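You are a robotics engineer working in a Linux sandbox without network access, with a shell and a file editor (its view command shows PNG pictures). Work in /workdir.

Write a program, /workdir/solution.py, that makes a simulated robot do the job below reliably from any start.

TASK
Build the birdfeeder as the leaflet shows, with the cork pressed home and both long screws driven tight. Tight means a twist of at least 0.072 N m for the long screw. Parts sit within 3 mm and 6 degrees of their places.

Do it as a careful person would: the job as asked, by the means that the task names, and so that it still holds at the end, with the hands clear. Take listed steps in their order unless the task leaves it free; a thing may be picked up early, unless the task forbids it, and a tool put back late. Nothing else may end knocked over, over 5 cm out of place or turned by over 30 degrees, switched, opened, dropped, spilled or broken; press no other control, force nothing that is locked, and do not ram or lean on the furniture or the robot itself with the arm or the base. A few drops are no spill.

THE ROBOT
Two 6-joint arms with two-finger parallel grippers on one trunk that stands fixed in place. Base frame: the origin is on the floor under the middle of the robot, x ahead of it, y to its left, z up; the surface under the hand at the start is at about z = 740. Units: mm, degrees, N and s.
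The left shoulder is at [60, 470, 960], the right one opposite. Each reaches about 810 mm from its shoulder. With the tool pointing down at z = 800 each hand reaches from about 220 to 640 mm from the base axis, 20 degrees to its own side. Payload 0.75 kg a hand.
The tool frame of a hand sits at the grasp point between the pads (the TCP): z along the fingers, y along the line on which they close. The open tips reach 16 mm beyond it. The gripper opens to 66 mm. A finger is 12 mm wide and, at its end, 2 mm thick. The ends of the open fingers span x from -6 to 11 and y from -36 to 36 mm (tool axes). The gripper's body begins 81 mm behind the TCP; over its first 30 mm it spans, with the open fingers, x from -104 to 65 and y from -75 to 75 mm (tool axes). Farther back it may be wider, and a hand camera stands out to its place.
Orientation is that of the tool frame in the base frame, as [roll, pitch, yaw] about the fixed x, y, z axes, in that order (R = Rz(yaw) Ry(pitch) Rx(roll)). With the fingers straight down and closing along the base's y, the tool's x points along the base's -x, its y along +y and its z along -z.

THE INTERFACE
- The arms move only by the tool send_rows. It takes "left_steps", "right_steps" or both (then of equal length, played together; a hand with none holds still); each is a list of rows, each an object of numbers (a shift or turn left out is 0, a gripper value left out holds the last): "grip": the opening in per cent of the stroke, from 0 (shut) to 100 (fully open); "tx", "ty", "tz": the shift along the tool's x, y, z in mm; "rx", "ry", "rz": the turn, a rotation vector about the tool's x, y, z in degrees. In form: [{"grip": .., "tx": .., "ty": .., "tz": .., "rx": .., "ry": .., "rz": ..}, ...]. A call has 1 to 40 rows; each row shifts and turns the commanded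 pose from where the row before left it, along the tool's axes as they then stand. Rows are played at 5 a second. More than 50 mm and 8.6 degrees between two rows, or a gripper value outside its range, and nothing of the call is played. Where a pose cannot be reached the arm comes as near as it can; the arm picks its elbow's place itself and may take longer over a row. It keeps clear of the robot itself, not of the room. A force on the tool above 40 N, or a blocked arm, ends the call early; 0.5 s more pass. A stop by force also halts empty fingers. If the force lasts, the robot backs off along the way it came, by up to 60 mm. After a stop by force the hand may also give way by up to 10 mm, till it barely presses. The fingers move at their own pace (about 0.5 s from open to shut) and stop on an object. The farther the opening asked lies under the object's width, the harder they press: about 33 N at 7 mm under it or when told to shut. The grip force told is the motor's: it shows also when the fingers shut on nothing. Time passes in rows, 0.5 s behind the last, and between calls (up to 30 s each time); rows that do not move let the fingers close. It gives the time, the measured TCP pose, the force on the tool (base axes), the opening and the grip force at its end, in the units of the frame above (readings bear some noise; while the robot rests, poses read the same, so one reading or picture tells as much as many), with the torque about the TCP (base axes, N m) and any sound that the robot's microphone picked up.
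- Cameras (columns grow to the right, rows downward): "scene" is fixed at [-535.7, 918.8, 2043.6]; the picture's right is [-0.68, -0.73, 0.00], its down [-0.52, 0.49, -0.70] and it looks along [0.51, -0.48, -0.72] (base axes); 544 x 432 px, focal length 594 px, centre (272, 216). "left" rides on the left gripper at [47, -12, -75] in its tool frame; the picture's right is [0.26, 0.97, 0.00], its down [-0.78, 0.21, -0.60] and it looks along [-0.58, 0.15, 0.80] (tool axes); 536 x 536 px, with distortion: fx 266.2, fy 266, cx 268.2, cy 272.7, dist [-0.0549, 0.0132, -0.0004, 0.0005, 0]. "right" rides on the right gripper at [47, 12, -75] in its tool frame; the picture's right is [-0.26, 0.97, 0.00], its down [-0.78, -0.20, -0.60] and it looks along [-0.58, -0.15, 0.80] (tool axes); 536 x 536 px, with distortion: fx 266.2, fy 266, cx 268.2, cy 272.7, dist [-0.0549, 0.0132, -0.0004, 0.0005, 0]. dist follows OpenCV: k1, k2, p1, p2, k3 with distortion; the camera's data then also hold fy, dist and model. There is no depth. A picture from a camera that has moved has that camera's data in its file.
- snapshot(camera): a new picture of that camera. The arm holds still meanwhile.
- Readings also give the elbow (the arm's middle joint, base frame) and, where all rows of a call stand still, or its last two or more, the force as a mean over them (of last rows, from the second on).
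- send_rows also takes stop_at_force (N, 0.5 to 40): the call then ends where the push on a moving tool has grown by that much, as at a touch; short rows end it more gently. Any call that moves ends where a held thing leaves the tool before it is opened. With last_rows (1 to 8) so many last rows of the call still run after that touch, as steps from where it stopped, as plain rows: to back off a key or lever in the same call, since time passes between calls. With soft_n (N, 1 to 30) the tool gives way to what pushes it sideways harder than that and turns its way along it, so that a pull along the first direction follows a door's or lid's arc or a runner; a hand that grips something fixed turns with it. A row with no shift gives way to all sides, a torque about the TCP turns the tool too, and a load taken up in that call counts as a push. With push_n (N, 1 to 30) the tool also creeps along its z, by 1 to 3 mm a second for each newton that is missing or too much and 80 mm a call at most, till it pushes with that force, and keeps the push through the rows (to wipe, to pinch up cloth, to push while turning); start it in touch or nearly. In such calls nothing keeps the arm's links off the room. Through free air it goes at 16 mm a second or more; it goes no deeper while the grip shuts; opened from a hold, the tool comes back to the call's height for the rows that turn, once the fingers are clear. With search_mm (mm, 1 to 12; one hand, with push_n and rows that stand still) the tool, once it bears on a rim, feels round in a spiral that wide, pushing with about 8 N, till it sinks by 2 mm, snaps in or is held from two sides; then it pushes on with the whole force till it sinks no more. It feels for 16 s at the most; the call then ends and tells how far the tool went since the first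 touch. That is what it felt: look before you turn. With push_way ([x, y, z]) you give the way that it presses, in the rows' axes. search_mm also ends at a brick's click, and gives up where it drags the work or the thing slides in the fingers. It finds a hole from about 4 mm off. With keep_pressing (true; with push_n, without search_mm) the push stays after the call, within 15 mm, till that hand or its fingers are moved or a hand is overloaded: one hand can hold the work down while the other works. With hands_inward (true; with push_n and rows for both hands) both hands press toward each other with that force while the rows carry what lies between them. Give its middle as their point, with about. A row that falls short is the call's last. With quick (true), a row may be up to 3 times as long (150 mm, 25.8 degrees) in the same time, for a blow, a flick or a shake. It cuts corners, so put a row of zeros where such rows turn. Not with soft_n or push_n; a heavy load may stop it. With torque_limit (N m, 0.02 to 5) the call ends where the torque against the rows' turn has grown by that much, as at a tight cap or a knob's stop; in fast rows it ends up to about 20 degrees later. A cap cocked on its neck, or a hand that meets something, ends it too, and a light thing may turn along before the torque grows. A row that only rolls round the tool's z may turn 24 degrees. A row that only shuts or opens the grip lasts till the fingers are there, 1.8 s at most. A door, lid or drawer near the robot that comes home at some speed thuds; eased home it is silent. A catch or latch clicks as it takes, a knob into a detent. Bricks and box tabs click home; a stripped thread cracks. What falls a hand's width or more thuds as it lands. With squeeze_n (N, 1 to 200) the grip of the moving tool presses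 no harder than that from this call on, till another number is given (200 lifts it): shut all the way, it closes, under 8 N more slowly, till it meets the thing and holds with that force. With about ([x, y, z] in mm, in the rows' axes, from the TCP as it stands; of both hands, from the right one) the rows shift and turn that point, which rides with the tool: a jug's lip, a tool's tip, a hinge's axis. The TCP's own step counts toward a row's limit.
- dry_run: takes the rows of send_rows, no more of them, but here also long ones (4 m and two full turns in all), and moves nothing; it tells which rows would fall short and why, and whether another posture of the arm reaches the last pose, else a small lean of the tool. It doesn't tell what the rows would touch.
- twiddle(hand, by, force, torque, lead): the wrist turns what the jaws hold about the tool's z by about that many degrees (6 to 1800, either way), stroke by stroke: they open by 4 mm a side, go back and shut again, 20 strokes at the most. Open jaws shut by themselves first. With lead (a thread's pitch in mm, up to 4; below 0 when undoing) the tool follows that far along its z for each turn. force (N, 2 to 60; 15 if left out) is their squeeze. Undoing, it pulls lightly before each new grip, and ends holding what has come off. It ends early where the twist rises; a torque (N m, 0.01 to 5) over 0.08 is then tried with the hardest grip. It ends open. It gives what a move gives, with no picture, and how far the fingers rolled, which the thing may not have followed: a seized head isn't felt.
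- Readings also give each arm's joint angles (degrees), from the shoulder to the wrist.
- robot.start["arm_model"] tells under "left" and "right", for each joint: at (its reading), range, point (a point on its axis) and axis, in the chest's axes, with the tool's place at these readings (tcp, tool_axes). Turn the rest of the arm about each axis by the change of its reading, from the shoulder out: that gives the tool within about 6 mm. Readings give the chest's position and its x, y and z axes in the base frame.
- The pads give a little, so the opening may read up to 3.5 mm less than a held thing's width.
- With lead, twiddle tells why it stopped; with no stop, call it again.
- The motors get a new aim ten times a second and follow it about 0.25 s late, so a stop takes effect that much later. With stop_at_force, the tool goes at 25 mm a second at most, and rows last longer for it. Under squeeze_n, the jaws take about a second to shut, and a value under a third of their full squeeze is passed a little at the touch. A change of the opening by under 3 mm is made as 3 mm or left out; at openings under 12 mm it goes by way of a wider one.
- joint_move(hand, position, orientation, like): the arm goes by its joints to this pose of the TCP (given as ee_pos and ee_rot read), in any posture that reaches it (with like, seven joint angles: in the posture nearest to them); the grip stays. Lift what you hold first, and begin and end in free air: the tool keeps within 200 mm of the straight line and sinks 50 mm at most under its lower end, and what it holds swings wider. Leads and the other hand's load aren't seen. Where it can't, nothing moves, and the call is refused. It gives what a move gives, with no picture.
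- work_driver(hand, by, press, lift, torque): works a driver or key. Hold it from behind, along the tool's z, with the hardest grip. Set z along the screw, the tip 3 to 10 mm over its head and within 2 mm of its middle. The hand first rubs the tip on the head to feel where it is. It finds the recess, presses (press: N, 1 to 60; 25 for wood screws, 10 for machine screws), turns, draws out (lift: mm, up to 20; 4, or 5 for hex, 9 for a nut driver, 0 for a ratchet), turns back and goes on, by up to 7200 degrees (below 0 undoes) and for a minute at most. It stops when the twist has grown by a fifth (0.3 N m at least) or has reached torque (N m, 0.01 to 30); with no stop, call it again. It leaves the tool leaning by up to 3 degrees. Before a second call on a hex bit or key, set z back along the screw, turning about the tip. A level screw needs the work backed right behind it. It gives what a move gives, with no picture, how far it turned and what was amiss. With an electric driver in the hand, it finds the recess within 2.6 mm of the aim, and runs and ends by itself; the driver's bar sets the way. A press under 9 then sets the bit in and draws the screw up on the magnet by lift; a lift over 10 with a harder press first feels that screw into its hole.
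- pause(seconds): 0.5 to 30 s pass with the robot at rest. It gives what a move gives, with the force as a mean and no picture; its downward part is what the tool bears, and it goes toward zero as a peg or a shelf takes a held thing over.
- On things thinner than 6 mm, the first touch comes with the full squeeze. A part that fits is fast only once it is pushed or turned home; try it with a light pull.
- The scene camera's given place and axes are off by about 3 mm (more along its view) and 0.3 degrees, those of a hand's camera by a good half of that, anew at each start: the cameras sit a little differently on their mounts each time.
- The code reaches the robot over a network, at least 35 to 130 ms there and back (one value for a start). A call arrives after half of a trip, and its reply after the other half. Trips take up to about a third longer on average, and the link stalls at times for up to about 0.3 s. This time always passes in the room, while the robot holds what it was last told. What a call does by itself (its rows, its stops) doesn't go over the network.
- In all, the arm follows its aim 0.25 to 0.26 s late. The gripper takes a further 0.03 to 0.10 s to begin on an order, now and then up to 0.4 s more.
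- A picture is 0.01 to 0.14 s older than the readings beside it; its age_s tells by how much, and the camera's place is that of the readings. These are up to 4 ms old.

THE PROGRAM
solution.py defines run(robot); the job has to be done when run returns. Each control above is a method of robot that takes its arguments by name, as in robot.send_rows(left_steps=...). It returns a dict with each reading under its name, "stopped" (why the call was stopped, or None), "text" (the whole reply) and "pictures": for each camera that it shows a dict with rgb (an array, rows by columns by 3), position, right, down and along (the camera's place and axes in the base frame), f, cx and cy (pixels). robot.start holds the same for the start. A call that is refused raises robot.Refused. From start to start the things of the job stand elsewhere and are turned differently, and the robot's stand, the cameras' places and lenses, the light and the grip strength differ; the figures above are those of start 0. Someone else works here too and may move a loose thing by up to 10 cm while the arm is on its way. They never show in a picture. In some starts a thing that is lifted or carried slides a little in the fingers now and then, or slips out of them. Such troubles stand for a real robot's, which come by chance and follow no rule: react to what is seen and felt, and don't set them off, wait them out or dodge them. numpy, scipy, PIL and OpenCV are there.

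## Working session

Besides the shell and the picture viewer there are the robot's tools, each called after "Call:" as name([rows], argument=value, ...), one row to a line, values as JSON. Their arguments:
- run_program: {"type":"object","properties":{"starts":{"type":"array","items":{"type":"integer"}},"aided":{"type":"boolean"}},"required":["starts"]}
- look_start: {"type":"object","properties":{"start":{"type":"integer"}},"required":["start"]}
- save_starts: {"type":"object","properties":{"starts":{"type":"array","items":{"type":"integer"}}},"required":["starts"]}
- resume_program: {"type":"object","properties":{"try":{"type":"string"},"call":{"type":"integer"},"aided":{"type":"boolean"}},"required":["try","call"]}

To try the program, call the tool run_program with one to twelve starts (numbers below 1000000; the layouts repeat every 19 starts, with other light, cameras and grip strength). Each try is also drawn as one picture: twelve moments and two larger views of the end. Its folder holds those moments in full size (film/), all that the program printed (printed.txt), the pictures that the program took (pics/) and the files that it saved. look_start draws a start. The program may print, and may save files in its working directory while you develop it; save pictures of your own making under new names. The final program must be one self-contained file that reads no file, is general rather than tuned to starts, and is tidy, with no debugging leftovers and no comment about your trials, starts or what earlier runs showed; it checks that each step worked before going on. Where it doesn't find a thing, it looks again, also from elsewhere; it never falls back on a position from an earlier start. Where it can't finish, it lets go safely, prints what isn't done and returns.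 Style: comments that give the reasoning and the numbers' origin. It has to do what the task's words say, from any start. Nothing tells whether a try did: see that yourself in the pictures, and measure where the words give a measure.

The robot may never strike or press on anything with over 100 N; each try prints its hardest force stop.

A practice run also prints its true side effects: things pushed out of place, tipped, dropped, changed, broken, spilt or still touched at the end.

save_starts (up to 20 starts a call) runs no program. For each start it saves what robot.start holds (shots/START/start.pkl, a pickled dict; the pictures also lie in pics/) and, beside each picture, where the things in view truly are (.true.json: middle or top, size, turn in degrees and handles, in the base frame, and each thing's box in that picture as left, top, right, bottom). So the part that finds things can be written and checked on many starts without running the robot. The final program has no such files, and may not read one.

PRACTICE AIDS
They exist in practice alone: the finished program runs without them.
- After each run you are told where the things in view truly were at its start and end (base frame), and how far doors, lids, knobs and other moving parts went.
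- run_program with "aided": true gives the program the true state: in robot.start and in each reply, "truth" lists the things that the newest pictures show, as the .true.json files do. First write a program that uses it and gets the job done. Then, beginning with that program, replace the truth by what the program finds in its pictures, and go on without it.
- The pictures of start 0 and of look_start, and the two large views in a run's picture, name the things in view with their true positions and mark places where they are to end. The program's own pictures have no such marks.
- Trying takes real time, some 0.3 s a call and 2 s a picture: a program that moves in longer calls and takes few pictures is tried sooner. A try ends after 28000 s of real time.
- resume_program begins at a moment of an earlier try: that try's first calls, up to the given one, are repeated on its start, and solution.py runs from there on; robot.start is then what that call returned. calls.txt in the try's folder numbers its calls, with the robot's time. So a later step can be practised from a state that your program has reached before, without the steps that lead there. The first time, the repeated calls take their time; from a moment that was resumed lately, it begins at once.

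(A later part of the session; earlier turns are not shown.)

```bash
cd /workdir; cat src/l_moves.py
```

```text
# ----------------------------------------------------------------------------
# Setting a held part in.
# ----------------------------------------------------------------------------
def offset(T, wanted):
    """How a pose lies against the wanted one: the shift in the room's axes, and the turn in degrees."""
    return T[:3, 3] - wanted[:3, 3], to_twist(T @ inv(wanted))[3:] / DEG


def scout(attempt, after):
    """Nothing for the first attempts; then unit shifts all round, each the golden angle on from the last."""
    return (attempt > after) * np.array([math.cos(2.4 * attempt), math.sin(2.4 * attempt)])


def lean_of(gable):
    """How far a seated gable leans outward, in degrees."""
    return -to_twist(inv(gable.seat) @ gable.T)[4] / DEG


def misfit(shape, T, wanted):
    """The largest shift of the shape's lowest corners, along each of the wanted pose's axes."""
    foot = shape.corners[shape.corners[:, 2] < shape.corners[:, 2].min() + 7]
    return np.abs(apply(inv(wanted) @ T, foot) - foot).max(0)


class Approach:
    """A held thing over its seat, which is given in the pose that frame() tells; the supports are the
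    things that this pose rests on. Where it can, the other hand comes to watch from the side."""

    def __init__(self, handling, hand, goal, frame, supports):
        self.handling, self.hand, self.thing, self.goal = handling, hand, hand.held, goal
        self.frame, self.supports = frame, supports
        bench, watcher = handling.bench, handling.bench.other(hand)
        hovers = (self.tool(self.over(goal.entry + share * HOVER)) for share in (1, 0.8, 0.6))
        hover, lowest = next((T for T in hovers if hand.joints_for(T, 1.0) is not None), None), self.tool(self.over(goal.short))
        postures = [None if T is None else hand.joints_for(T, 1.0)
                    for T in (hover, lowest, hand.standoff(lowest, hand.grasp.depth + 45))]
        bench.make_way(hand, postures)
        bench.travel(hand, postures[0])
        T = self.over(goal.entry + 3)
        nearest = min(supports[1:] or supports, key=lambda support: np.linalg.norm((support.pose() - T)[:3, 3]))
        points = watch_points(bench, watcher, self.thing, T, nearest, [q for q in postures if q is not None])
        self.eyes = [hand, watcher] if bench.visit(watcher, [q for _, q in points[:8]]) else [hand]
        if self.thing.kind is SCREW:
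            self.eyes.reverse()  # its own hand's camera looks along the way that it swings
        self.observe()

    def place(self, move=np.eye(4)):
        return self.frame() @ self.goal.seat @ move @ self.goal.likeness

    def over(self, height, aside=(0, 0)):
        return self.place(pose((*aside, height)))

    def tool(self, T):
        return T @ inv(self.thing.T)

    def height(self):
        return (self.thing.pose() - self.place())[2, 3]

    def miss(self, aside=(0, 0)):
        """How far the thing's tip, or the worse of its screw holes, is off its line."""
        points = [(s * GABLE_X * (self.thing.kind in (ROOF, HANGER)), 0, 0) for s in SIGNS]
        return np.linalg.norm((apply(self.thing.pose(), points) - apply(self.over(0, aside), points))[:, :2], axis=1).max()

    def observe(self):
        if self.thing.kind is SCREW:
            # A newton on its tip turns it between the pads.
            self.thing.belief.loosen(self.thing.block, self.hand.play_of(spread((0.3, 0.1, 0.3), (0.7, 4, 0.7))))
        seen = self.handling.look(self.eyes, *self.supports, self.thing)
        note('  off', tw(inv(self.place()) @ self.thing.pose()), 'sd', sds(self.thing.belief.doubt(self.supports[0], self.thing)))  # DEV
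        if not seen:
            raise Trouble(f'the {self.thing.kind.name} does not show in the hand')

    def go(self, height, aside=(0, 0), speed=SLOW, touch=True):
        self.hand.go(self.tool(self.over(height, aside)), speed, touch=touch)
        note('  go', height, tw(inv(self.over(height)) @ self.thing.pose()))  # DEV

    def align(self, height, tolerance, aside=(0, 0)):
        """Up to three moves through free air, each of which also improves the hand's trim."""
        for _ in range(3):
            if abs(self.height() - height) < 2.5 and self.miss(aside) < tolerance:
                return
            self.go(height, aside, touch=False)

    def touched(self):
        """After a touch the base may have slid a little."""
        if self.supports[0].kind is BASE:
            self.thing.belief.loosen(self.supports[0].block, lying(BASE, 1.2, 0.6) * (1, 1, 0, 0, 0, 1))
        self.observe()

    def rise(self, height, speed=SLOW):
        """Straight up from where it is, so that nothing is dragged along."""
        if self.height() < height - 2:
            self.hand.retreat(shifted(self.hand.pose(), (height - self.height()) * EZ), speed)

    def lift_out(self):
        self.rise(self.goal.entry + 8, STEADY / 2)

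    def splay(self):
        """The gables' outward lean in all, in degrees; a pane's end that has missed its groove makes 3.5 or more."""
        return sum(lean_of(t) for t in self.supports if t.kind is GABLE)

    def sits(self):
        """The cork stands proud till it is pressed, and a screw till it is driven. Heights of the wedge's and a
        pane's corners show only to 2.5 mm, but out of its seat either would stand 5 mm high or more."""
        kind = self.thing.kind
        miss = misfit(kind.shape, self.thing.pose(), self.place())
        note('seated?', kind.name, miss, tw(inv(self.supports[0].pose() @ self.goal.seat @ self.goal.likeness) @ self.thing.pose()))  # DEV
        limits = {CORK: (3, 3, 11), SCREW: (3, 3, 18), WEDGE: (2.5, 2.5, 3.8), PANE: (2.5, 2.5, 4.5)}
        return (miss < limits.get(kind, 2.5)).all() and (kind is not PANE or self.splay() < 2.5)

    def stroke(self, sign):
        return [self.tool(self.place(move)) for move in stroke(self.thing.kind, sign)]

    def slide_in(self):
        """Either end may go first: the one that is easier on the arm, and the other after a failure."""
        hand, thing = self.hand, self.thing
        strains = {sign: max(strain(hand, T) for T in self.stroke(sign)) for sign in SIGNS}
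        signs = sorted(SIGNS, key=strains.get)
        signs = [sign for sign in signs if strains[sign] < 10] or signs[:1]
        for attempt in range(4):
            sign = signs[attempt % len(signs)]
            hand.go(self.stroke(sign)[0], STEADY / 2)
            self.observe()
            self.handling.settle(hand, lambda: self.stroke(sign)[0], 1.8, 2)
            hand.trace(self.stroke(sign)[1:])
            self.touched()
            note('  splay', self.splay())  # DEV
            # The fingers may stand on the base and keep the part from sinking, so each try forgives a little more.
            proud = misfit(thing.shape, thing.pose(), self.over(min(self.height(), 0)))[2]
            if proud < STROKES[thing.kind][1] + 0.7 * attempt and self.splay() < 2:
                return
            self.lift_out()
        raise Trouble(f'the {thing.kind.name} does not go in')

    def lay_on(self):
        """Nothing guides roof and hanger along the ridge, and sliding them would tilt the gables. They are
        set down and lifted again till their holes are within the screws' play, 1.5 mm, of their line."""
        self.go(5, touch=False)
        self.observe()
        for attempt in range(8):
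            tolerance = 1.4 + 0.1 * attempt
            self.align(4, tolerance)
            self.go(-2)
            if self.miss() < tolerance:
                self.touched()
                if self.miss() < tolerance + 0.2 and self.height() < 2.5:
                    return
        raise Trouble(f'the {self.thing.kind.name} does not lie true')

    def poise(self, rim, tolerance, aside):
        """Brings the tip over a rim, higher than the arm scatters, and measures it there. aside() is its line."""
        self.rise(rim + 4.5)
        self.align(rim + 4.5, 2.5 * tolerance, aside())
        if self.height() > rim + 12:
            raise Trouble(f'the {self.thing.kind.name} is held up on its way')
        self.observe()
        self.align(rim + 4.5, tolerance, aside())

    def dips(self, rim, aside):
        """Lowers the tip only 6 mm past the rim, since pressed on it the arm springs aside; tells whether it went in."""
        self.go(rim - 6, aside)
        return self.height() < rim - 3.6

    def peck(self, rim, tolerance=1.2):
        """Lowers a shaft into a hole. Where it stops, it is measured again, and later aimed a millimetre off, all round."""
        for attempt in range(9):
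            aside = scout(attempt, 2)
            self.poise(rim, tolerance, lambda: aside)
            if self.dips(rim, aside):
                return
        raise Trouble(f'the {self.thing.kind.name} does not go in')

    def hole(self, kind):
        """How far the screw's hole in the roof or the hanger is off the seat."""
        part, = (support for support in self.supports if support.kind is kind)
        holes = apply(inv(self.frame() @ self.goal.seat) @ part.pose(), [(s * GABLE_X, 0, 0) for s in SIGNS])
        return min(holes[:, :2], key=np.linalg.norm)

    def thread(self):
        """Hanger and roof lie loose, and their holes a little apart. The tip is aimed between the two, but within
        the hanger's. If it then stands on the roof, it draws the hanger along to the roof's hole."""
        def between():
            apart = self.hole(ROOF) - self.hole(HANGER)
            return self.hole(HANGER) + apart / max(2, np.linalg.norm(apart) / 0.6)

        rim = self.goal.entry
        for attempt in range(10):
            stray = 0.7 * scout(attempt, 3)
            self.poise(rim, 1.1, lambda: between() + stray)
            note('  holes', self.hole(HANGER), self.hole(ROOF))  # DEV
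            if self.dips(rim, between() + stray):
                return
            # Vision tells the tip's height only to 2 mm, which is as much as the hanger's foot is thick.
            if self.height() < rim + 1:
                self.go(self.height() + 0.3, self.hole(ROOF) + 0.5 * unit(self.hole(ROOF) - self.hole(HANGER)))
                if self.dips(rim, self.hole(ROOF)):
                    return
        raise Trouble('the screw does not go in')

    def jog(self):
        """A screw that stands beside its pilot hole only spins, and under the bit its tip cannot slide. So the bit
        nudges the head from the side, from all four corners. That levers the tip across till it drops in.
        Bit and head touch 7.5 mm apart; the head has 1.5 mm of play."""
        self.rise(5)
        for angle in (45, 225, 135, 315):
            side = (turn(EZ, angle) @ EX)[:2]
            self.go(5, 11 * side, touch=False)
            self.go(-5, 11 * side)
            self.go(-5, 3.5 * side, SLOW / 3)
            self.hand.trace([self.tool(self.over(height, 10 * side)) for height in (-5, 5)])

    def sink(self):
        """The rest of the way down a groove or hole, in steps that keep a jam's force under 25 N."""
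        for height in np.linspace(self.height(), self.goal.short, 2 + int((self.height() - self.goal.short) / 25))[1:]:
            self.go(height, speed=STEADY / 2)
            if self.height() > height + 6:
                raise Trouble(f'the {self.thing.kind.name} sticks')

    def lower(self):
        """If it fails, the thing is drawn straight out again, so that no later move drags the work along."""
        kind, entry = self.thing.kind, self.goal.entry
        try:
            if self.supports[0].kind is not BASE:
                self.peck(entry)
                self.goal.likeness = np.eye(4)
            elif kind in STROKES:
                self.slide_in()
            elif kind is CORK:
                self.peck(entry, 2.0)
            elif kind is SCREW:
                self.thread()
                # Under hanger and roof comes the gable's rim, which stands true on the base.
                self.frame = self.supports[0].pose
                self.peck(GABLE_HEIGHT)
            else:
                self.lay_on()
            if entry > 10:
                self.sink()
        except Trouble:
            self.lift_out()
            raise


# ----------------------------------------------------------------------------
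# Handling: taking a thing, carrying it and letting go, each step checked by eye.
# ----------------------------------------------------------------------------
class Handling:
    def __init__(self, robot):
        self.bench = Bench(robot)
        self.survey = Survey(self.bench)
        self.belief, self.base = self.bench.belief, None

    def upset(self, thing):
        """The covariance of what may have befallen a thing unnoticed: a slide in the fingers, a tilt in its
        seat, a nudge on the table."""
        if thing.parent in self.bench.hands:
            return thing.parent.play_of(spread((3, 0.3, 3), (1.5, 5, 1.5)))
        if thing.kind is SCREW and thing.parent is self.base:
            return np.diag(np.square(spread((0.3, 0.3, 6), (0.4, 0.4, 0.1))))
        if thing.kind is SCREW:
            return None  # the block is fixed and holds it straight
        if thing.seat is None:
            return np.diag(np.square(lying(thing.kind, 6, 4) if thing.parent is None else spread(2.5, 2)))
        if thing.kind in (GABLE, ROOF, HANGER):
            return np.diag(np.square(spread(0.3, (0.3, 3, 0.3)) if thing.kind is GABLE else lying(thing.kind, 3, 2)))
        return None

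    def look(self, eyes, *things):
        """A picture from each of these hands. What a thing rests in is measured before it; tells whether the
        last thing was seen."""
        views = [self.bench.snap(hand) for hand in eyes]
        order = [carrier for thing in things for carrier in reversed(thing.carriers()) if isinstance(carrier, Thing)]
        thing = things[-1]
        seen = {thing: self.bench.measure(views, thing, self.upset(thing)) for thing in dict.fromkeys(order)}[thing]
        long = thing.kind is PERCH and thing.seat is None or thing.kind is PANE and thing.parent in eyes and len(eyes) > 1
        if seen and (thing.parent is None or long) and self.bench.slide(views, thing):
            return self.bench.measure(views, thing, self.upset(thing))
        return seen

    def review(self, thing, anchor, *others):
        """Looks at a thing from where an empty hand sees it best against the anchor; tells whether it shows."""
        hands = [hand for hand in self.bench.hands if hand.held is None]
        points = {hand: watch_points(self.bench, hand, thing, thing.pose(), anchor)[:8] for hand in hands}
        for hand in sorted(hands, key=lambda hand: points[hand][0][0] if points[hand] else math.inf):
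            if self.bench.visit(hand, [q for _, q in points[hand]]) and self.look([hand], anchor, *others, thing):
                return True
        return False

    def settle(self, hand, target, tolerance, tries=3):
        """Small moves till the fingers' ends are within the tolerance of where target() has them.
        Tells how far off they were at the last check."""
        for _ in range(tries):
            error = apply(hand.pose(), TIP) - apply(target(), TIP)
            note('  settle', error)  # DEV
            if np.linalg.norm(error / tolerance) < 1:
                break
            hand.go(target(), SLOW)
        return np.linalg.norm(error)

    def reach_for(self, hand, thing, grasp):
        """Brings the open fingers round the thing. False if it was not where the plan had it."""
        planned = thing.pose() @ grasp.T

        def target():
            return thing.pose() @ grasp.T

        def still_there():
            if not self.look([hand], thing):
                thing.lost = True
            shift, turned = offset(target(), planned)
            return not thing.lost and np.linalg.norm(shift) < 14 and np.linalg.norm(turned) < 9

        postures = [hand.joints_for(T) for T in (hand.standoff(planned, grasp.depth + LOOK), planned)]
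        self.bench.make_way(hand, postures)
        self.bench.travel(hand, postures[0], OPENING)
        if not still_there():
            return False
        hand.go(hand.standoff(target(), grasp.depth), width=grasp.opening)
        if not still_there():
            return False
        self.settle(hand, lambda: hand.standoff(target(), grasp.depth), (3, 3, 5))
        hand.go(target(), STEADY / 2)
        if self.settle(hand, target, (2.5, 2.5, 1.2 if thing.kind in (WEDGE, PERCH, CORK, HANGER) else 2.5)) > 4.5:
            # The fingers stand on something, or the robot holds them off its stand; either way it has cut the aim short.
            hand.aim, thing.lost = None, True
            hand.shyness += 0.8 * (planned[0, 3] < 215)
            raise Trouble(f'the fingers do not get to the {thing.kind.name}')
        return True

    def close_on(self, hand, thing, grasp):
        """The pads centre the thing and turn its faces to theirs."""
        if thing.kind is PERCH and grasp.contact[2] > TIP[2] - 2.5:
            # The lower finger is all but on the table. Nearly shut, it lets the hand come down past the perch's axis.
            hand.open_to(13.5)
            hand.go(thing.pose() @ grasp.T @ pose(3.5 * EZ), SLOW, touch=True)
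        hand.open_to(0)
        note('grip', thing.kind.name, hand.width, tw(inv(grasp.T) @ inv(thing.pose()) @ hand.pose()))  # DEV
        if not grasp.holds(hand):
            hand.open_to(grasp.opening)
            thing.lost = True
            raise Trouble(f'the grasp missed the {thing.kind.name}')
        contact = grasp.T @ pose(grasp.contact)
        if thing.parent and thing.parent.kind not in (BASE, ROOF):
            thing.home = thing.parent, thing.T
        thing.pass_to(hand, scatter_about(contact, spread((0.4, 3, 0.4), (3, 0.7, 4)) * (1 + 2 * grasp.rough)))
        squared, firm = adjoint(inv(contact)), spread((30, 0.2, 30), (2, 30, 0.4)) * (1 + 5 * grasp.rough)
        self.belief.learn(hand, thing, inv(grasp.T), squared.T @ np.diag(firm ** -2.0) @ squared)
        hand.held, hand.grasp, thing.seat = thing, grasp, None

    def take(self, hand, thing, grasp):
        if self.reach_for(hand, thing, grasp):
            lift = lift_of(thing)
            self.close_on(hand, thing, grasp)
            hand.retreat(shifted(hand.pose(), lift), STEADY / 2)
            if thing.kind is not SCREW:
                self.look([hand], thing)

    def let_go(self, hand, parent, deviations):
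        """The aim is first taken back to where the hand is, or it would spring forward as it opens."""
        thing, grasp = hand.held, hand.grasp
        hand.play([hand.aim_for(hand.q)])
        thing.pass_to(parent, deviations)
        hand.held = None
        hand.open_to(min(grasp.opening, grasp.size + 10))
        hand.back_off(*(grasp.depth + more for more in (45, 25, 10)))
        hand.open_to(OPENING)

    def set_down(self, hand, goal):
        """Puts the held thing on the table."""
        thing = hand.held
        postures = [hand.joints_for(shifted(goal.T, height * EZ) @ inv(thing.T)) for height in (HOVER, 0)]
        self.bench.make_way(hand, postures)
        self.bench.travel(hand, postures[0])
        self.look([hand], thing)
        hand.go(shifted(goal.T, -1.5 * EZ) @ inv(thing.T), STEADY / 2, touch=True)
        self.let_go(hand, None, spread(1, 1))
        T = thing.pose()
        thing.put(None, flat(*T[:2, 3], TABLE, yaw_of(T)) @ thing.kind.rests[0], lying(thing.kind, 3, 3))
        thing.lost = not self.look([hand], thing)

    def put_back(self, hand):
        """Stands the held thing in the rack or block that it came from. If it has turned between the pads, it may
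        be out of reach upright; it then enters with some of that lean, which the hole takes out of it."""
        thing, (holder, T) = hand.held, hand.held.home
        entry, turned = 2 * holder.shape.half[2] - T[2, 3], to_twist(hand.grasp.T @ thing.T) * (0, 0, 0, 1, 1, 0)
        over = shifted(holder.pose() @ T, (entry + 0.6 * HOVER) * EZ)
        lean = next((from_twist(share * turned) for share in (0, 0.3, 0.6)
                     if hand.joints_for(over @ from_twist(share * turned) @ inv(thing.T), 1.5) is not None), from_twist(turned))
        Approach(self, hand, Goal(holder.pose() @ T, entry, T, lean), holder.pose, [holder]).lower()
        self.let_go(hand, holder, spread(0.6, 0.5))

    def anchors(self, kind):
        """The seated parts that a part of that kind rests on or passes through."""
        kinds = {PANE: [GABLE], ROOF: [GABLE], CORK: [ROOF], HANGER: [ROOF], SCREW: [ROOF, HANGER]}.get(kind, [])
        return [thing for thing in self.bench.things if thing.kind in kinds and thing.seat is not None]

    def feeder(self, kind):
        """The base's pose as it counts for that kind. Roof and hanger lie loose and a little off: the cork
        goes with the roof, hanger and screws midway between all the holes that have to line up."""
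        frames = [a.pose() @ inv(a.seat) for a in self.anchors(kind) if a.kind is not GABLE]
        frames += [self.base.pose()] * (kind is not CORK or not frames)
        ends = np.mean([apply(T, [(s * GABLE_X, 0, RIDGE) for s in SIGNS]) for T in frames], 0)
        return flat(*ends.mean(0)[:2], self.base.pose()[2, 3], heading(ends[1] - ends[0]))

    def stand(self, screw, T, sunk):
        """A screw's holes leave it a millimetre of play at the head. It has sunk by up to twice `sunk` mm."""
        screw.put(self.base, shifted(T, -sunk * EZ), spread((0.3, 0.3, 1.2 * sunk), (0.4, 0.4, 0.1)))

    def seat(self, hand, goal):
        """Sets the held part in, lets go, and looks whether it sits."""
        thing, kind = hand.held, hand.held.kind
        approach = Approach(self, hand, goal, lambda: self.feeder(kind), [self.base] + self.anchors(kind))
        approach.lower()
        wanted = inv(self.base.pose()) @ approach.place()
        self.let_go(hand, approach.supports[-1] if kind is CORK else self.base, spread(0.6, 0.5))
        if kind is SCREW:
            self.stand(thing, wanted, 1.0)
        elif kind in STROKES:
            thing.put(self.base, wanted, spread((0.4, 0.4, 0.3), 0.3))
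        seen = self.look(approach.eyes, *approach.supports, thing)
        if not (seen and approach.sits()):
            # One pair of pictures can mislead, and taking a part out again has its own risks.
            seen = self.review(thing, approach.supports[-1], *approach.supports) or seen
        # A screw has nowhere to go but down its holes. Its head alone may be too small to show; the driver will feel it.
        thing.lost = not seen and kind is not SCREW
        if not thing.lost and approach.sits():
            thing.seat = goal.seat @ goal.likeness
```

```bash
cd /workdir; cat dev/endv.py; ls runs/064_start218/pics/*.png | sed 's/.*\///' | tr '\n' ' '; echo; sed -n 110,300p runs/064_start218/calls.txt | cut -c1-150
```

```text
"python dev/endv.py RUN: the second pane's last pictures and the last pictures of a built-file run"
import sys,glob,os
from PIL import Image, ImageDraw
run=glob.glob('/workdir/runs/'+sys.argv[1]+'*')[0]
pics=sorted(glob.glob(run+'/pics/*.png'))
sel=[p for p in pics if os.path.basename(p)[:3] in sys.argv[2].split(',')] if len(sys.argv)>2 else pics[-8:-4]
S=int(sys.argv[3]) if len(sys.argv)>3 else 500
im=Image.new('RGB',(S*min(3,len(sel)),S*((len(sel)+2)//3)))
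for k,p in enumerate(sel):
    a=Image.open(p).convert('RGB').resize((S,S)); ImageDraw.Draw(a).text((5,5),os.path.basename(p),fill='yellow'); im.paste(a,(S*(k%3),S*(k//3)))
im.save('/workdir/tmp/a.png')
000_left.png 000_right.png 000_scene.png 006_left.png 009_left.png 012_left.png 014_left.png 017_left.png 019_left.png 022_left.png 024_left.png 029_right.png 031_right.png 034_right.png 037_right.png 040_right.png 043_right.png 049_right.png 051_right.png 061_right.png 063_right.png 066_right.png 072_right.png 077_right.png 078_left.png 081_right.png 082_left.png 085_right.png 086_left.png 091_right.png 092_left.png 095_right.png 097_right.png 106_right.png 109_left.png 111_left.png 115_left.png 123_left.png 124_right.png 127_left.png 128_right.png 131_left.png 132_right.png 137_left.png 138_right.png 141_left.png 143_left.png 157_left.png 159_left.png 161_left.png 163_left.png 176_left.png 186_left.png 187_right.png 189_left.png 190_right.png 194_left.png 195_right.png 200_left.png 201_right.png 206_left.png 208_left.png 212_left.png 214_left.png 215_right.png 217_left.png 218_right.png 221_left.png 222_right.png 227_left.png 228_right.png 231_left.png 233_left.png 238_left.png 245_left.png 246_right.png 248_left.png 249_right.png 252_left.png 253_right.png 258_left.png 259_right.png 264_left.png 266_left.png 270_left.png 274_left.png 275_right.png 277_left.png 278_right.png 280_left.png 281_right.png 285_left.png 286_right.png 288_left.png 289_right.png 293_left.png 294_right.png 296_left.png 297_right.png 300_left.png 301_right.png 305_left.png 306_right.png 328_left.png 329_right.png 331_left.png 332_right.png 335_left.png 336_right.png 340_left.png 341_right.png 346_left.png 347_right.png 355_left.png 356_right.png 358_left.png 360_left.png 364_left.png 369_left.png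 370_right.png 372_left.png 373_right.png 376_left.png 377_right.png 380_left.png 381_right.png 383_left.png 384_right.png 389_left.png 390_right.png 392_left.png 393_right.png 396_left.png 397_right.png 399_left.png 400_right.png 418_left.png 419_right.png 422_left.png 423_right.png 425_left.png 426_right.png 429_left.png 430_right.png 432_left.png 433_right.png 436_left.png 437_right.png 440_left.png 441_right.png 445_left.png 446_right.png 449_left.png 450_right.png 468_left.png 469_right.png 472_left.png 473_right.png 476_left.png 477_right.png 480_left.png 481_right.png 483_left.png 484_right.png 487_left.png 488_right.png 490_left.png 491_right.png 495_left.png 496_right.png 498_left.png 499_right.png 517_left.png 518_right.png 521_left.png 522_right.png 524_left.png 525_right.png 528_left.png 529_right.png 532_left.png 533_right.png 536_left.png 537_right.png 539_left.png 540_right.png 544_left.png 545_right.png 549_left.png 550_right.png 567_left.png 568_right.png 571_left.png 572_right.png 574_left.png 575_right.png 578_left.png 579_right.png 582_left.png 583_right.png 586_left.png 587_right.png 590_left.png 591_right.png 595_left.png 596_right.png 599_left.png 600_right.png 618_left.png 619_right.png 622_left.png 623_right.png 627_left.png 628_right.png 
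110 287.3 s send_rows
111 288.3 s send_rows
112 288.4 s snapshot
113 288.4 s snapshot
114 307.7 s send_rows
115 307.8 s snapshot
116 309.6 s send_rows
117 309.7 s snapshot
118 310.7 s joint_move
119 316.2 s send_rows
120 317.6 s send_rows
121 318.4 s joint_move
122 319.3 s send_rows
123 320.1 s joint_move
124 320.9 s send_rows
125 321.6 s joint_move
126 322.4 s send_rows
127 323.2 s joint_move
128 326.1 s send_rows
129 330.3 s send_rows
130 330.3 s snapshot
131 333.4 s send_rows
132 333.4 s snapshot
133 338.6 s send_rows
134 338.7 s snapshot
135 340.5 s send_rows
136 340.5 s snapshot
137 341.4 s joint_move
138 346.2 s send_rows
139 347.8 s send_rows
140 348.6 s joint_move
141 350.7 s send_rows
142 352.7 s send_rows
143 354.9 s send_rows
144 356.1 s send_rows
145 358.5 s send_rows
146 359.5 s send_rows
147 362.6 s send_rows
148 362.7 s snapshot
149 363.6 s joint_move
150 369.5 s send_rows
151 378.4 s send_rows
152 387.0 s send_rows
153 389.5 s send_rows
154 398.2 s send_rows
155 399.7 s send_rows
156 399.8 s snapshot
157 399.9 s snapshot
158 403.5 s send_rows
159 403.6 s snapshot
160 403.6 s snapshot
161 406.4 s send_rows
162 410.1 s send_rows
163 410.2 s snapshot
164 410.3 s snapshot
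165 411.7 s send_rows
166 412.6 s send_rows
167 415.8 s send_rows
168 417.0 s send_rows
169 417.0 s snapshot
170 417.1 s snapshot
171 418.7 s joint_move
172 427.3 s send_rows
173 434.8 s send_rows
174 434.9 s snapshot
175 438.1 s send_rows
176 438.2 s snapshot
177 441.7 s send_rows
178 442.7 s send_rows
179 445.7 s send_rows
180 445.7 s snapshot
181 452.2 s send_rows
182 452.4 s snapshot
183 452.4 s snapshot
184 456.1 s send_rows
185 456.2 s snapshot
186 456.2 s snapshot
187 461.7 s send_rows
188 461.7 s snapshot
189 461.8 s snapshot
190 463.1 s send_rows
191 464.1 s send_rows
192 467.7 s send_rows
193 468.6 s send_rows
194 468.7 s snapshot
195 468.8 s snapshot
196 471.9 s joint_move
197 476.9 s send_rows
198 477.0 s snapshot
199 481.1 s send_rows
200 481.1 s snapshot
201 486.0 s send_rows
202 487.0 s send_rows
203 490.7 s send_rows
204 490.8 s snapshot
205 499.6 s send_rows
206 501.1 s send_rows
207 509.8 s send_rows
208 511.4 s send_rows
209 516.8 s send_rows
210 516.9 s snapshot
211 516.9 s snapshot
212 521.2 s send_rows
213 521.3 s snapshot
214 521.3 s snapshot
215 523.9 s send_rows
216 528.9 s send_rows
217 528.9 s snapshot
218 529.0 s snapshot
219 530.5 s send_rows
220 531.5 s send_rows
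221 532.8 s send_rows
222 533.8 s send_rows
223 533.9 s snapshot
224 533.9 s snapshot
225 535.5 s joint_move
226 544.0 s send_rows
227 552.2 s send_rows
228 552.3 s snapshot
229 555.5 s send_rows
230 555.6 s snapshot
231 558.7 s send_rows
232 559.7 s send_rows
233 563.0 s send_rows
234 563.1 s snapshot
235 569.2 s send_rows
236 575.4 s send_rows
237 575.4 s snapshot
238 575.5 s snapshot
239 580.2 s send_rows
240 580.3 s snapshot
241 580.3 s snapshot
242 588.2 s send_rows
243 588.2 s snapshot
244 588.3 s snapshot
245 592.1 s send_rows
246 592.9 s joint_move
247 596.4 s send_rows
248 596.5 s snapshot
249 596.5 s snapshot
250 604.6 s send_rows
251 604.7 s snapshot
252 604.8 s snapshot
253 608.6 s send_rows
254 612.2 s send_rows
255 612.3 s snapshot
256 612.3 s snapshot
257 620.3 s send_rows
258 620.4 s snapshot
259 620.4 s snapshot
260 624.3 s send_rows
261 628.0 s send_rows
262 628.1 s snapshot
263 628.2 s snapshot
264 631.0 s send_rows
265 632.9 s send_rows
266 640.1 s send_rows
267 640.2 s snapshot
268 640.2 s snapshot
269 643.8 s send_rows
270 646.2 s send_rows
271 647.0 s joint_move
272 655.4 s send_rows
273 656.3 s joint_move
274 665.0 s send_rows
275 673.5 s send_rows
276 678.4 s send_rows
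277 682.1 s send_rows
278 685.9 s send_rows
279 688.5 s send_rows
280 692.3 s send_rows
281 693.2 s joint_move
282 701.8 s send_rows
283 710.3 s send_rows
284 715.1 s send_rows
285 723.9 s send_rows
286 726.1 s send_rows
287 726.1 s snapshot
288 726.2 s snapshot
289 731.3 s send_rows
290 731.4 s snapshot
291 731.4 s snapshot
292 734.2 s send_rows
293 741.4 s send_rows
294 741.4 s snapshot
295 741.5 s snapshot
296 745.3 s send_rows
297 746.1 s joint_move
298 749.9 s send_rows
299 749.9 s snapshot
300 750.0 s snapshot
```

```bash
cd /workdir; cat src/c_parts.py; sed -n 1,140p src/k_plan.py
```

```text
# ----------------------------------------------------------------------------
# The kit. Sizes are in mm, measured in close pictures of the parts. A thing's frame lies in the
# middle of its underside as it stands, with x along the feeder's ridge (a perch's: on its axis).
# ----------------------------------------------------------------------------
TABLE = 740.0
SIGNS = (-1, 1)
FLOOR = 16.0                     # the tray's floor
GABLE_X = 75.0                   # gables and screws stand this far from the middle
GABLE_HEIGHT = 100.0
RIDGE = FLOOR + GABLE_HEIGHT + 18.2   # the top of the roof's ridge board
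SLOT = 28.2                      # the perch rack's slots lie this far from its middle
FOOT = 2.2                       # the hanger's foot
SCREW_LENGTH, SCREW_HEAD = 132.0, 4.0
THREAD = FLOOR + SCREW_LENGTH - SCREW_HEAD - RIDGE - FOOT   # a screw stands on the floor and is driven this far


def on_table(x, y, z):
    """Edges on the table are lost in their own shadow."""
    return z < 0.5


def base_shape():
    prisms = [box(-110, 110, -75, 75, 0, FLOOR)]
    for s in SIGNS:
        prisms += [box(-110, 110, s * 67, s * 75, FLOOR, 28), box(s * 102, s * 110, -67, 67, FLOOR, 28),
                   box(s * 59.5, s * 65.5, -56.5, 56.5, FLOOR, 25), box(s * 84.5, s * 90.5, -56.5, 56.5, FLOOR, 25),
                   box(-59.5, 59.5, s * 20.8, s * 25.2, FLOOR, 21)]
        for t in SIGNS:
            prisms += [box(s * 65.5, s * 84.5, t * 50.5, t * 56.5, FLOOR, 25), box(s * 86, s * 110, t * 75, t * 107.3, 0, 10),
                       box(s * 86, s * 110, t * 80.7, t * 87.5, 10, 20), box(s * 86, s * 110, t * 100.5, t * 107.3, 10, 20),
                       box(s * 103, s * 110, t * 87.5, t * 100.5, 10, 20)]
    return Shape(prisms, [((s * GABLE_X, 0, FLOOR), EZ, 2.7, True) for s in SIGNS], skip=on_table)


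def gable_shape():
    """The grooves, 4.4 wide and 6 deep, are in the +x face."""
    def outline(*ys):
        return [(ys[-1], 0), (ys[0], 0)] + [(y, min(100, 100 - 0.462 * (abs(y) - 22))) for y in ys]

    prisms = [Prism(outline(-50, -22, 22, 50), 0, -9, 3), Prism(outline(-34, -22, 22, 34), 0, 3, 9)]
    for s in SIGNS:
        prisms += [Prism(outline(s * 38.4, s * 50), 0, 3, 9), box(3, 9, s * 34, s * 38.4, 0, 22.5)]
    return Shape(prisms, [((0, 0, 100), EZ, 3.35, True)], step=2.5)


def roof_shape():
    prisms = [box(-110, 110, -22, 22, 24.2, 42)]
    prisms += [Prism([(s * 22, 24.2), (s * 73.9, 0), (s * 74, 6.7), (s * 22, 31.1)], 0, -110, 110) for s in SIGNS]
    return Shape(prisms, [((x, 0, 42), EZ, r, True) for x, r in ((-GABLE_X, 3.7), (0, 13.5), (GABLE_X, 3.7))])


def hanger_shape():
    prisms, rings = [box(-60.4, 60.4, -11.9, 11.9, 35.6, 37.6), drum(12.5, 1, -2.4, 2.4, (49.7, 0))], []
    for s in SIGNS:
        prisms += [box(s * 60.4, s * 62.4, -11.9, 11.9, 0, 37.6), box(s * 62.4, s * 88, -11.9, 11.9, 0, FOOT)]
        rings += [((s * GABLE_X, 0, FOOT), EZ, 3.5, True), ((0, s * 2.4, 49.7), s * EY, 12.5, False),
                  ((0, s * 2.4, 49.7), s * EY, 7.9, True)]
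    return Shape(prisms, rings, step=2)


def driver_shape():
    """From the bit's tip up: shaft, nose with the way bar, rounded body with a black pad on each x face."""
    c, r = 14.8, 6.2
    prisms = [Prism([(20.7, c), (c, 20.7), (-c, 20.7), (-20.7, c), (-20.7, -c), (-c, -20.7), (c, -20.7), (20.7, -c)],
                    2, 113, 219.5, False),
              drum(14, 2, 90, 113), drum(3, 2, 0, 90), box(-4.5, 4.5, -24, 24, 91, 102, False)]
    rods, lines = [((0, 0, 96), (0, 0, 112), 14.1, 14.1), ((0, 0, 20), (0, 0, 84), 3.1, 3.1)], []
    for s, t in itertools.product(SIGNS, SIGNS):
        z = 166.2 + t * (53.8 - r)
        rods += [((s * c, t * c, 112.4 + r), (s * c, t * c, 220 - r), r, r, (s, t, 0)),
                 ((s * c, -c, z), (s * c, c, z), r, r, (s, 0, t)), ((-c, s * c, z), (c, s * c, z), r, r, (0, s, t))]
        lines += [((s * 21, t * 13.6, 126.2), (s * 21, t * 13.6, 190.5), s * EX, s * EX),
                  ((s * 21, -13.6, 158.3 + t * 32.2), (s * 21, 13.6, 158.3 + t * 32.2), s * EX, s * EX)]
    return Shape(prisms, (), rods, lines, step=2.5)


def pane_rack_shape():
    rails = [box(-84.8, 84.8, s * 30 + t * 2.4, s * 30 + t * 10, 7.6, 27.8) for s in SIGNS for t in SIGNS]
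    return Shape([box(-84.8, 84.8, -49.7, 49.7, 0, 7.6)] + rails, skip=on_table)


def perch_rack_shape():
    prisms = [box(-62.3, 62.3, -5.8, 5.8, 0, 4.8)]
    for s in SIGNS:
        prisms += [box(s * 62.3, s * 78, -45, 45, 0, 9.7)]
        prisms += [box(s * 62.3, s * 78, c + t * 7.2, c + t * 11.6, 9.7, 15.7) for c in (-SLOT, SLOT) for t in SIGNS]
    return Shape(prisms, skip=on_table)


class Kind:
    """colour: its class in View.colours. least: the support below which a fit is taken for chance, some 0.7
    of what a right one has. mass: kg, from its volume. symmetry: the turn about z that leaves it the same.
    lift: how far it must rise to come clear of a rack. entry: how deep it goes into its seat.
    rests: the poses in which it is found on the table."""

    def __init__(self, name, shape, colour, least, mass=0.0, symmetry=180, lift=25, entry=0, rests=(np.eye(4),)):
        self.name, self.shape, self.colour, self.least, self.mass = name, shape, colour, least, mass
        self.symmetry, self.lift, self.entry, self.rests = symmetry, lift, entry, rests


BASE = Kind('base', base_shape(), 'wood', 0.45, 0.35)
WEDGE = Kind('wedge', Shape([Prism([(-20, 0), (20, 0), (20, 12.7), (0, 31.8), (-20, 12.7)], 0, -59, 59)], step=2),
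             'wood', 0.2, 0.05, entry=9)
PERCH = Kind('perch', Shape([drum(6, 0, -102, 102)], [((s * 102, 0, 0), s * EX, 6, False) for s in SIGNS],
                            [((-102, 0, 0), (102, 0, 0), 6, 6)], step=2),
             'pale', 0.28, 0.015, entry=10, rests=(pose((0, 0, 6)), pose((0, 0, 15.7))))
GABLE = Kind('gable', gable_shape(), 'wood', 0.3, 0.09, symmetry=360, entry=9)
PANE = Kind('pane', Shape([box(-71.4, 71.4, -1.5, 1.5, 0, 68)], step=2.5,
                          skip=lambda x, y, z: (np.abs(x) > 68) & (np.abs(z - 34) > 31)),
            'grey', 0.22, 0.035, lift=32, entry=72)
ROOF = Kind('roof', roof_shape(), 'green', 0.4, 0.2, entry=6)
CORK = Kind('cork', Shape([drum(17, 2, 12, 23.3), drum(11.3, 2, 0, 12)],
                          [((0, 0, 23.2), EZ, 16.9, False), ((0, 0, 12.3), -EZ, 16.9, False)],
                          [((0, 0, 13), (0, 0, 22), 17, 17)], step=1.5), 'pale', 0.28, 0.005, symmetry=15, entry=12)
HANGER = Kind('hanger', hanger_shape(), 'grey', 0.25, 0.1)
SCREW = Kind('screw', Shape([drum(2, 2, 0, 128), drum(4.5, 2, 128, 132)],
                            [((0, 0, 131.8), EZ, 4.4, False), ((0, 0, 128), -EZ, 4.4, False), ((0, 0, 0.5), -EZ, 2.1, False)],
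                            [((0, 0, 2), (0, 0, 127), 2.35, 2.35), ((0, 0, 128), (0, 0, 132), 4.5, 4.5)], step=2),
             'grey', 0.18, 0.013, symmetry=15, lift=68, entry=RIDGE + FOOT - FLOOR)
DRIVER = Kind('driver', driver_shape(), 'red', 0.18, 0.3, lift=78, rests=(pose((0, 0, 6)),))
PANE_RACK = Kind('pane rack', pane_rack_shape(), 'pale', 0.33)
PERCH_RACK = Kind('perch rack', perch_rack_shape(), 'pale', 0.3)
SCREW_BLOCK = Kind('screw block', Shape([box(-46, 46, -20.3, 20.3, 0, 62)], skip=on_table), 'pale', 0.3)
DRIVER_BLOCK = Kind('driver block', Shape([box(-96, 96, -32, 32, 0, 70)],
                                          [((s * 41.5, 0, 70), EZ, 4, True) for s in SIGNS], skip=on_table), 'pale', 0.3)
HAND_DRIVER = Kind('hand driver', Shape([drum(18, 2, 90, 197), drum(3, 2, 70, 90)]), 'pale', 1.0)
LEAFLET = Kind('leaflet', Shape([Prism([(-96, 0), (96, 0), (57, 265)], 0, -210, 210, False)], step=6,
                                lines=[((s * 211, -93, 5), (s * 211, 55, 261), (0, -0.87, 0.5), s * EX) for s in SIGNS]
                                + [((-211, -93.5, 4.5), (211, -93.5, 4.5), (0, -0.87, 0.5), (0, -0.87, 0.5))]),
               'grey', 0.3, symmetry=360)

# Where the leaflet puts each part, in the base's frame.
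SEATS = {
    WEDGE: [flat(0, 0, FLOOR)],
    PERCH: [flat(0, s * 94, 16) for s in SIGNS],
    GABLE: [flat(-GABLE_X, 0, FLOOR), flat(GABLE_X, 0, FLOOR, 180)],
    PANE: [flat(0, 36.2, FLOOR + 22.5), flat(0, -36.2, FLOOR + 22.5, 180)],
    ROOF: [flat(0, 0, RIDGE - 42)],
    CORK: [flat(0, 0, RIDGE - 12)],
    HANGER: [flat(0, 0, RIDGE)],
    SCREW: [flat(s * GABLE_X, 0, FLOOR) for s in SIGNS],
}


# ----------------------------------------------------------------------------
# Plans: which hand takes a thing by which grasp, so that it can also put it in its place.
# ----------------------------------------------------------------------------
HOVER = 22.0   # mm over the entry at which a carried part is first measured
LOOK = 55.0    # mm farther back than just clear, from where a thing is first looked at


class Grasp:
    """T: the tool in the thing's frame; the fingers meet it at the point, `beyond` mm behind their ends.
    size: its width there. depth: how far the fingers must draw back to be clear of it. A flat thing
    that is taken askew is held by two edges only: that does for setting it aside, not for seating it."""

    def __init__(self, point, yaw, pitch, roll, size, opening, depth, cost=0.0, beyond=0.0, round_=False):
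        self.contact = TIP - beyond * EZ
        self.T = pose(point, facing(yaw, pitch, roll)) @ pose(-self.contact)
        self.size, self.opening, self.depth = size, opening, depth / math.cos(pitch * DEG)
        self.cost = cost + (pitch / 28) ** 2 + (roll / (16 if round_ else 6)) ** 2
        self.rough = abs(roll) > 6 and not round_

    def holds(self, hand):
        """The opening reads up to 3.5 mm less than a held thing's width. A stop by force may halt the fingers at
        just that width, so they must also press with half of their 33 N."""
        return max(self.size - (12 if self.rough else 4.5), 0.6) < hand.width < self.size + 3 and hand.squeeze > 16


@functools.lru_cache(None)
def grasps(kind, odd=0):
    """The usual grasps lie on a grid of hand angles. For tight places there are as many odd ones as asked for,
    drawn from between its lines, with the fingers less wide open. The fingers' ends are 10 mm wide, so a
    pitched hand is raised by 5 mm times the pitch's sine."""
    random = np.random.default_rng(odd)

    def both(*values):
        return sorted({s * value for value in values for s in SIGNS})

    def each(*choices):
        """Lists stand for ranges, tuples for alternatives."""
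        if not odd:
            return itertools.product(*choices)
        return zip(*(random.uniform(c[0], c[-1], odd) if isinstance(c, list) else random.choice(c, odd) for c in choices))

    def sin(degrees):
        return abs(math.sin(degrees * DEG))

    around, spare = both(*range(0, 181, 30)), [0, 6] if odd else [0]
    if kind is BASE:
        return ([Grasp((x, s * 71, 18.5 + 5 * sin(pitch)), yaw, pitch, 0, 8, 22, 18)
                 for x, s, yaw, pitch in each(both(0, 45), SIGNS, (0, 180), both(0, 15, 30))]
                + [Grasp((s * 106, y, 18.5 + 5 * sin(pitch)), yaw, pitch, 0, 8, 22, 18)
                   for y, s, yaw, pitch in each(both(30), SIGNS, (90, 270), both(0, 15, 30))])
    if kind is WEDGE:
        # Rolled by over 12 degrees, the upper finger would meet the slope and ride up on it.
        return [Grasp((x, 0, max(7.3, 2 + (27.5 - less / 2) * sin(roll)) + 5 * sin(pitch)), yaw, pitch, roll, 40, 52 - less, 34,
                      cost=abs(x) / 10)
                for x, yaw, pitch, roll, less in each(both(0, 32), (0, 180), both(0, 10, 20, 30, 40), both(0, 4, 8, 12), spare)]
    if kind is PERCH:
        # The lower finger must stay off the table, which leaves less of it beyond the perch's axis.
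        return [Grasp((x, 0, 0), yaw, pitch, roll, 12, opening, 18, cost=max(2 - beyond, 0) ** 2 + abs(x) / 30,
                      beyond=beyond, round_=True)
                for x, yaw, pitch, roll in each(both(75 if odd else 0), (0, 180), both(0, 12, 24), both(0, 8, 16, 24, 32))
                for opening in [max(24 - abs(roll) / 3.5, 17)]
                for beyond in [min(3.5, 5.3 - (opening / 2 + 1.5) * sin(roll) - 5 * sin(pitch))]]
    if kind is GABLE:
        return [Grasp((0, 0, 76), yaw, pitch, roll, 18, 36 - less, 33)
                for yaw, pitch, roll, less in each((90, 270), both(0, 10, 20, 30), both(0, 5), spare)]
    if kind is PANE:
        return [Grasp((0, 0, 50), yaw, pitch, 0, 3, 20, 27) for yaw, pitch in each((0, 180), both(0, 15, 30))]
    if kind is ROOF:
        return [Grasp((0, 0, 32 + 5 * sin(pitch)), yaw, pitch, roll, 44, 58 - less, 19)
                for yaw, pitch, roll, less in each((0, 180), both(0, 12, 24, 34), both(0, 4), spare)]
    if kind is CORK:
        # A hand that leans far to reach it has to get past its axis, or the pads squeeze it out.
        return [Grasp((0, 0, 13.5 + 5 * sin(pitch)), yaw, pitch, roll, 34, 49 - less, 19, beyond=max(abs(pitch) - 36, 0) / 4)
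                for yaw, pitch, roll, less in each(around, both(0, 12, 24, 36, 45), both(10 if odd else 0), spare)]
    if kind is HANGER:
        # By the ring's faces; or by its rim, which lets the hand lean across the hanger as well.
        return ([Grasp((0, 0, 39.5 + 5 * sin(pitch)), yaw, pitch, 0, 4.8, 22, 31)
                 for yaw, pitch in each((0, 180), both(0, 12, 24, 36, 45))]
                + [Grasp((0, 0, 49.7), yaw, pitch, roll, 25, 40 - less, 28, cost=3, round_=True,
                         beyond=min(7, 9.5 - (21.5 - less / 2) * sin(roll)))
                   for yaw, pitch, roll, less in each((90, 270), both(12, 24, 36, 45), both(20 if odd else 0), spare)])
    if kind is SCREW:
        # From the side, under the head, so that the pads hold the shaft itself; and with the camera on the
        # lower side, since from above a finger hides the shaft.
        return [Grasp((0, 0, 108), yaw, pitch * s, 0, 4, 24, 22, cost=8 * (s < 0) - 2, beyond=7)
                for yaw, pitch, s in each(around, [40, 55], SIGNS)]
    # The driver, by its pads; from right behind, unless only a leaning hand can draw it out.
    return [Grasp((0, 0, 138 + abs(pitch) / 3), yaw, pitch, 0, 42, 64, 90, cost=abs(pitch) / 4)
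            for pitch, yaw in each([0] if not odd else both(16), (-90, 90))]


def likenesses(kind):
    """The turns of a thing that make no difference to it."""
    if kind is PERCH:
        return [pose(axes=turn(EZ, yaw) @ turn(EX, roll)) for yaw in (0, 180) for roll in range(-32, 33, 8)]
    return [flat(0, 0, 0, yaw) for yaw in range(0, 360, max(kind.symmetry, 30))]


# Seats leave half a millimetre of play and the arms scatter by more, so a part goes in as by hand: tilted
# and off to one side, one corner first, which then slides to the seat's wall and leads the rest. The
# arm's springiness keeps the forces at a few newtons.
# For each kind: its long axis, the height below which it is safely in, and its poses over the seat as
# (shift along, shift across at the low end and at the high end, height of each end, roll in degrees).
STROKES = {
    WEDGE: (EX, 3.8, ((3, 2.5, 2.5, 12, 19, 3), (3, 2.5, 2.5, 5.5, 12.5, 3), (-3, 2.5, 2.5, 5.5, 12.5, 3),
                      (-2, 2.5, 2.5, 2, 2, 3), (-1, -3, -3, 2, 2, 3), (0, 0, 0, 0, 0, 0))),
    PERCH: (EX, 5.0, ((3.5, 0, 0, 13, 22, 0), (3.5, 0, 0, 4, 13, 0), (-3.5, 0, 0, 4, 13, 0), (-2, 0, 0, 1, 2, 0),
                      (0, 0, 0, 0, 0, 0))),
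    GABLE: (EY, 3.0, ((3, 2.5, 2.5, 12, 19.5, 3), (3, 2.5, 2.5, 6, 13.5, 3), (3, -3, -3, 5.5, 13, 3),
                      (-3, -1, -1, 5, 12.5, 1.5), (-2, 0, 0, 2, 4, 0), (0, 0, 0, -2, -2, 0))),
    # A gable leans outward under a tenth of a newton and falls back by itself. So each end of a pane is
    # lowered clear of its gable, pushed against the face beside the groove, and swept sideways till the
    # groove falls onto it. The first end pushes its gable 7 mm out of the way to let the second down.
    PANE: (EX, 63.0, ((9, 3.5, 3.5, 78, 92, 0), (9, 3.5, 3.5, 63, 80, 0), (2, 3.5, 3.5, 63, 80, 0), (2, -3.5, 0, 63, 80, 0),
                      (-8, 0, 4, 62, 79, 0), (-8, 0, 4, 60, 62, 0), (-1, 0, 4, 60, 61, 0), (-1, 0, -4, 60, 60, 0),
                      (0, 0, 0, 57, 57, 0))),
}


@functools.lru_cache(None)
def stroke(kind, sign):
    """The part's poses in its seat's frame; the sign tells which end goes first."""
    axis, _, rows = STROKES[kind]
    along, across, length = sign * axis, np.cross(EZ, axis), 2 * kind.shape.half @ axis
    poses = []
    for shift, low_y, high_y, low_z, high_z, roll in rows:
        low, high = across * low_y + EZ * low_z, across * high_y + EZ * high_z
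        axes = turn(np.cross(along, high - low), 1 / DEG / length) @ turn(np.cross(across, EZ), roll)
        poses.append(pose(shift * along + (low + high) / 2, axes))
    return poses


class Goal:
    """Where a thing is let go: `short` mm over the pose T, after it has come down by `entry`.
    seat: that place in the base's frame, if it is one of the feeder's. kept: a tool is not let go there."""

    def __init__(self, T, entry, seat=None, likeness=np.eye(4), short=0.0, cost=0.0, kept=False):
        self.T, self.entry, self.seat, self.likeness, self.short = T, entry, seat, likeness, short
```

```bash
cd /workdir; python dev/endv.py 064_start218 293,294,296,297,305,306 440; cp tmp/a.png tmp/a1.png; python dev/endv.py 064_start218 335,336,346,347,355,356 440; cp tmp/a.png tmp/a2.png
```

```text
(no output)
```

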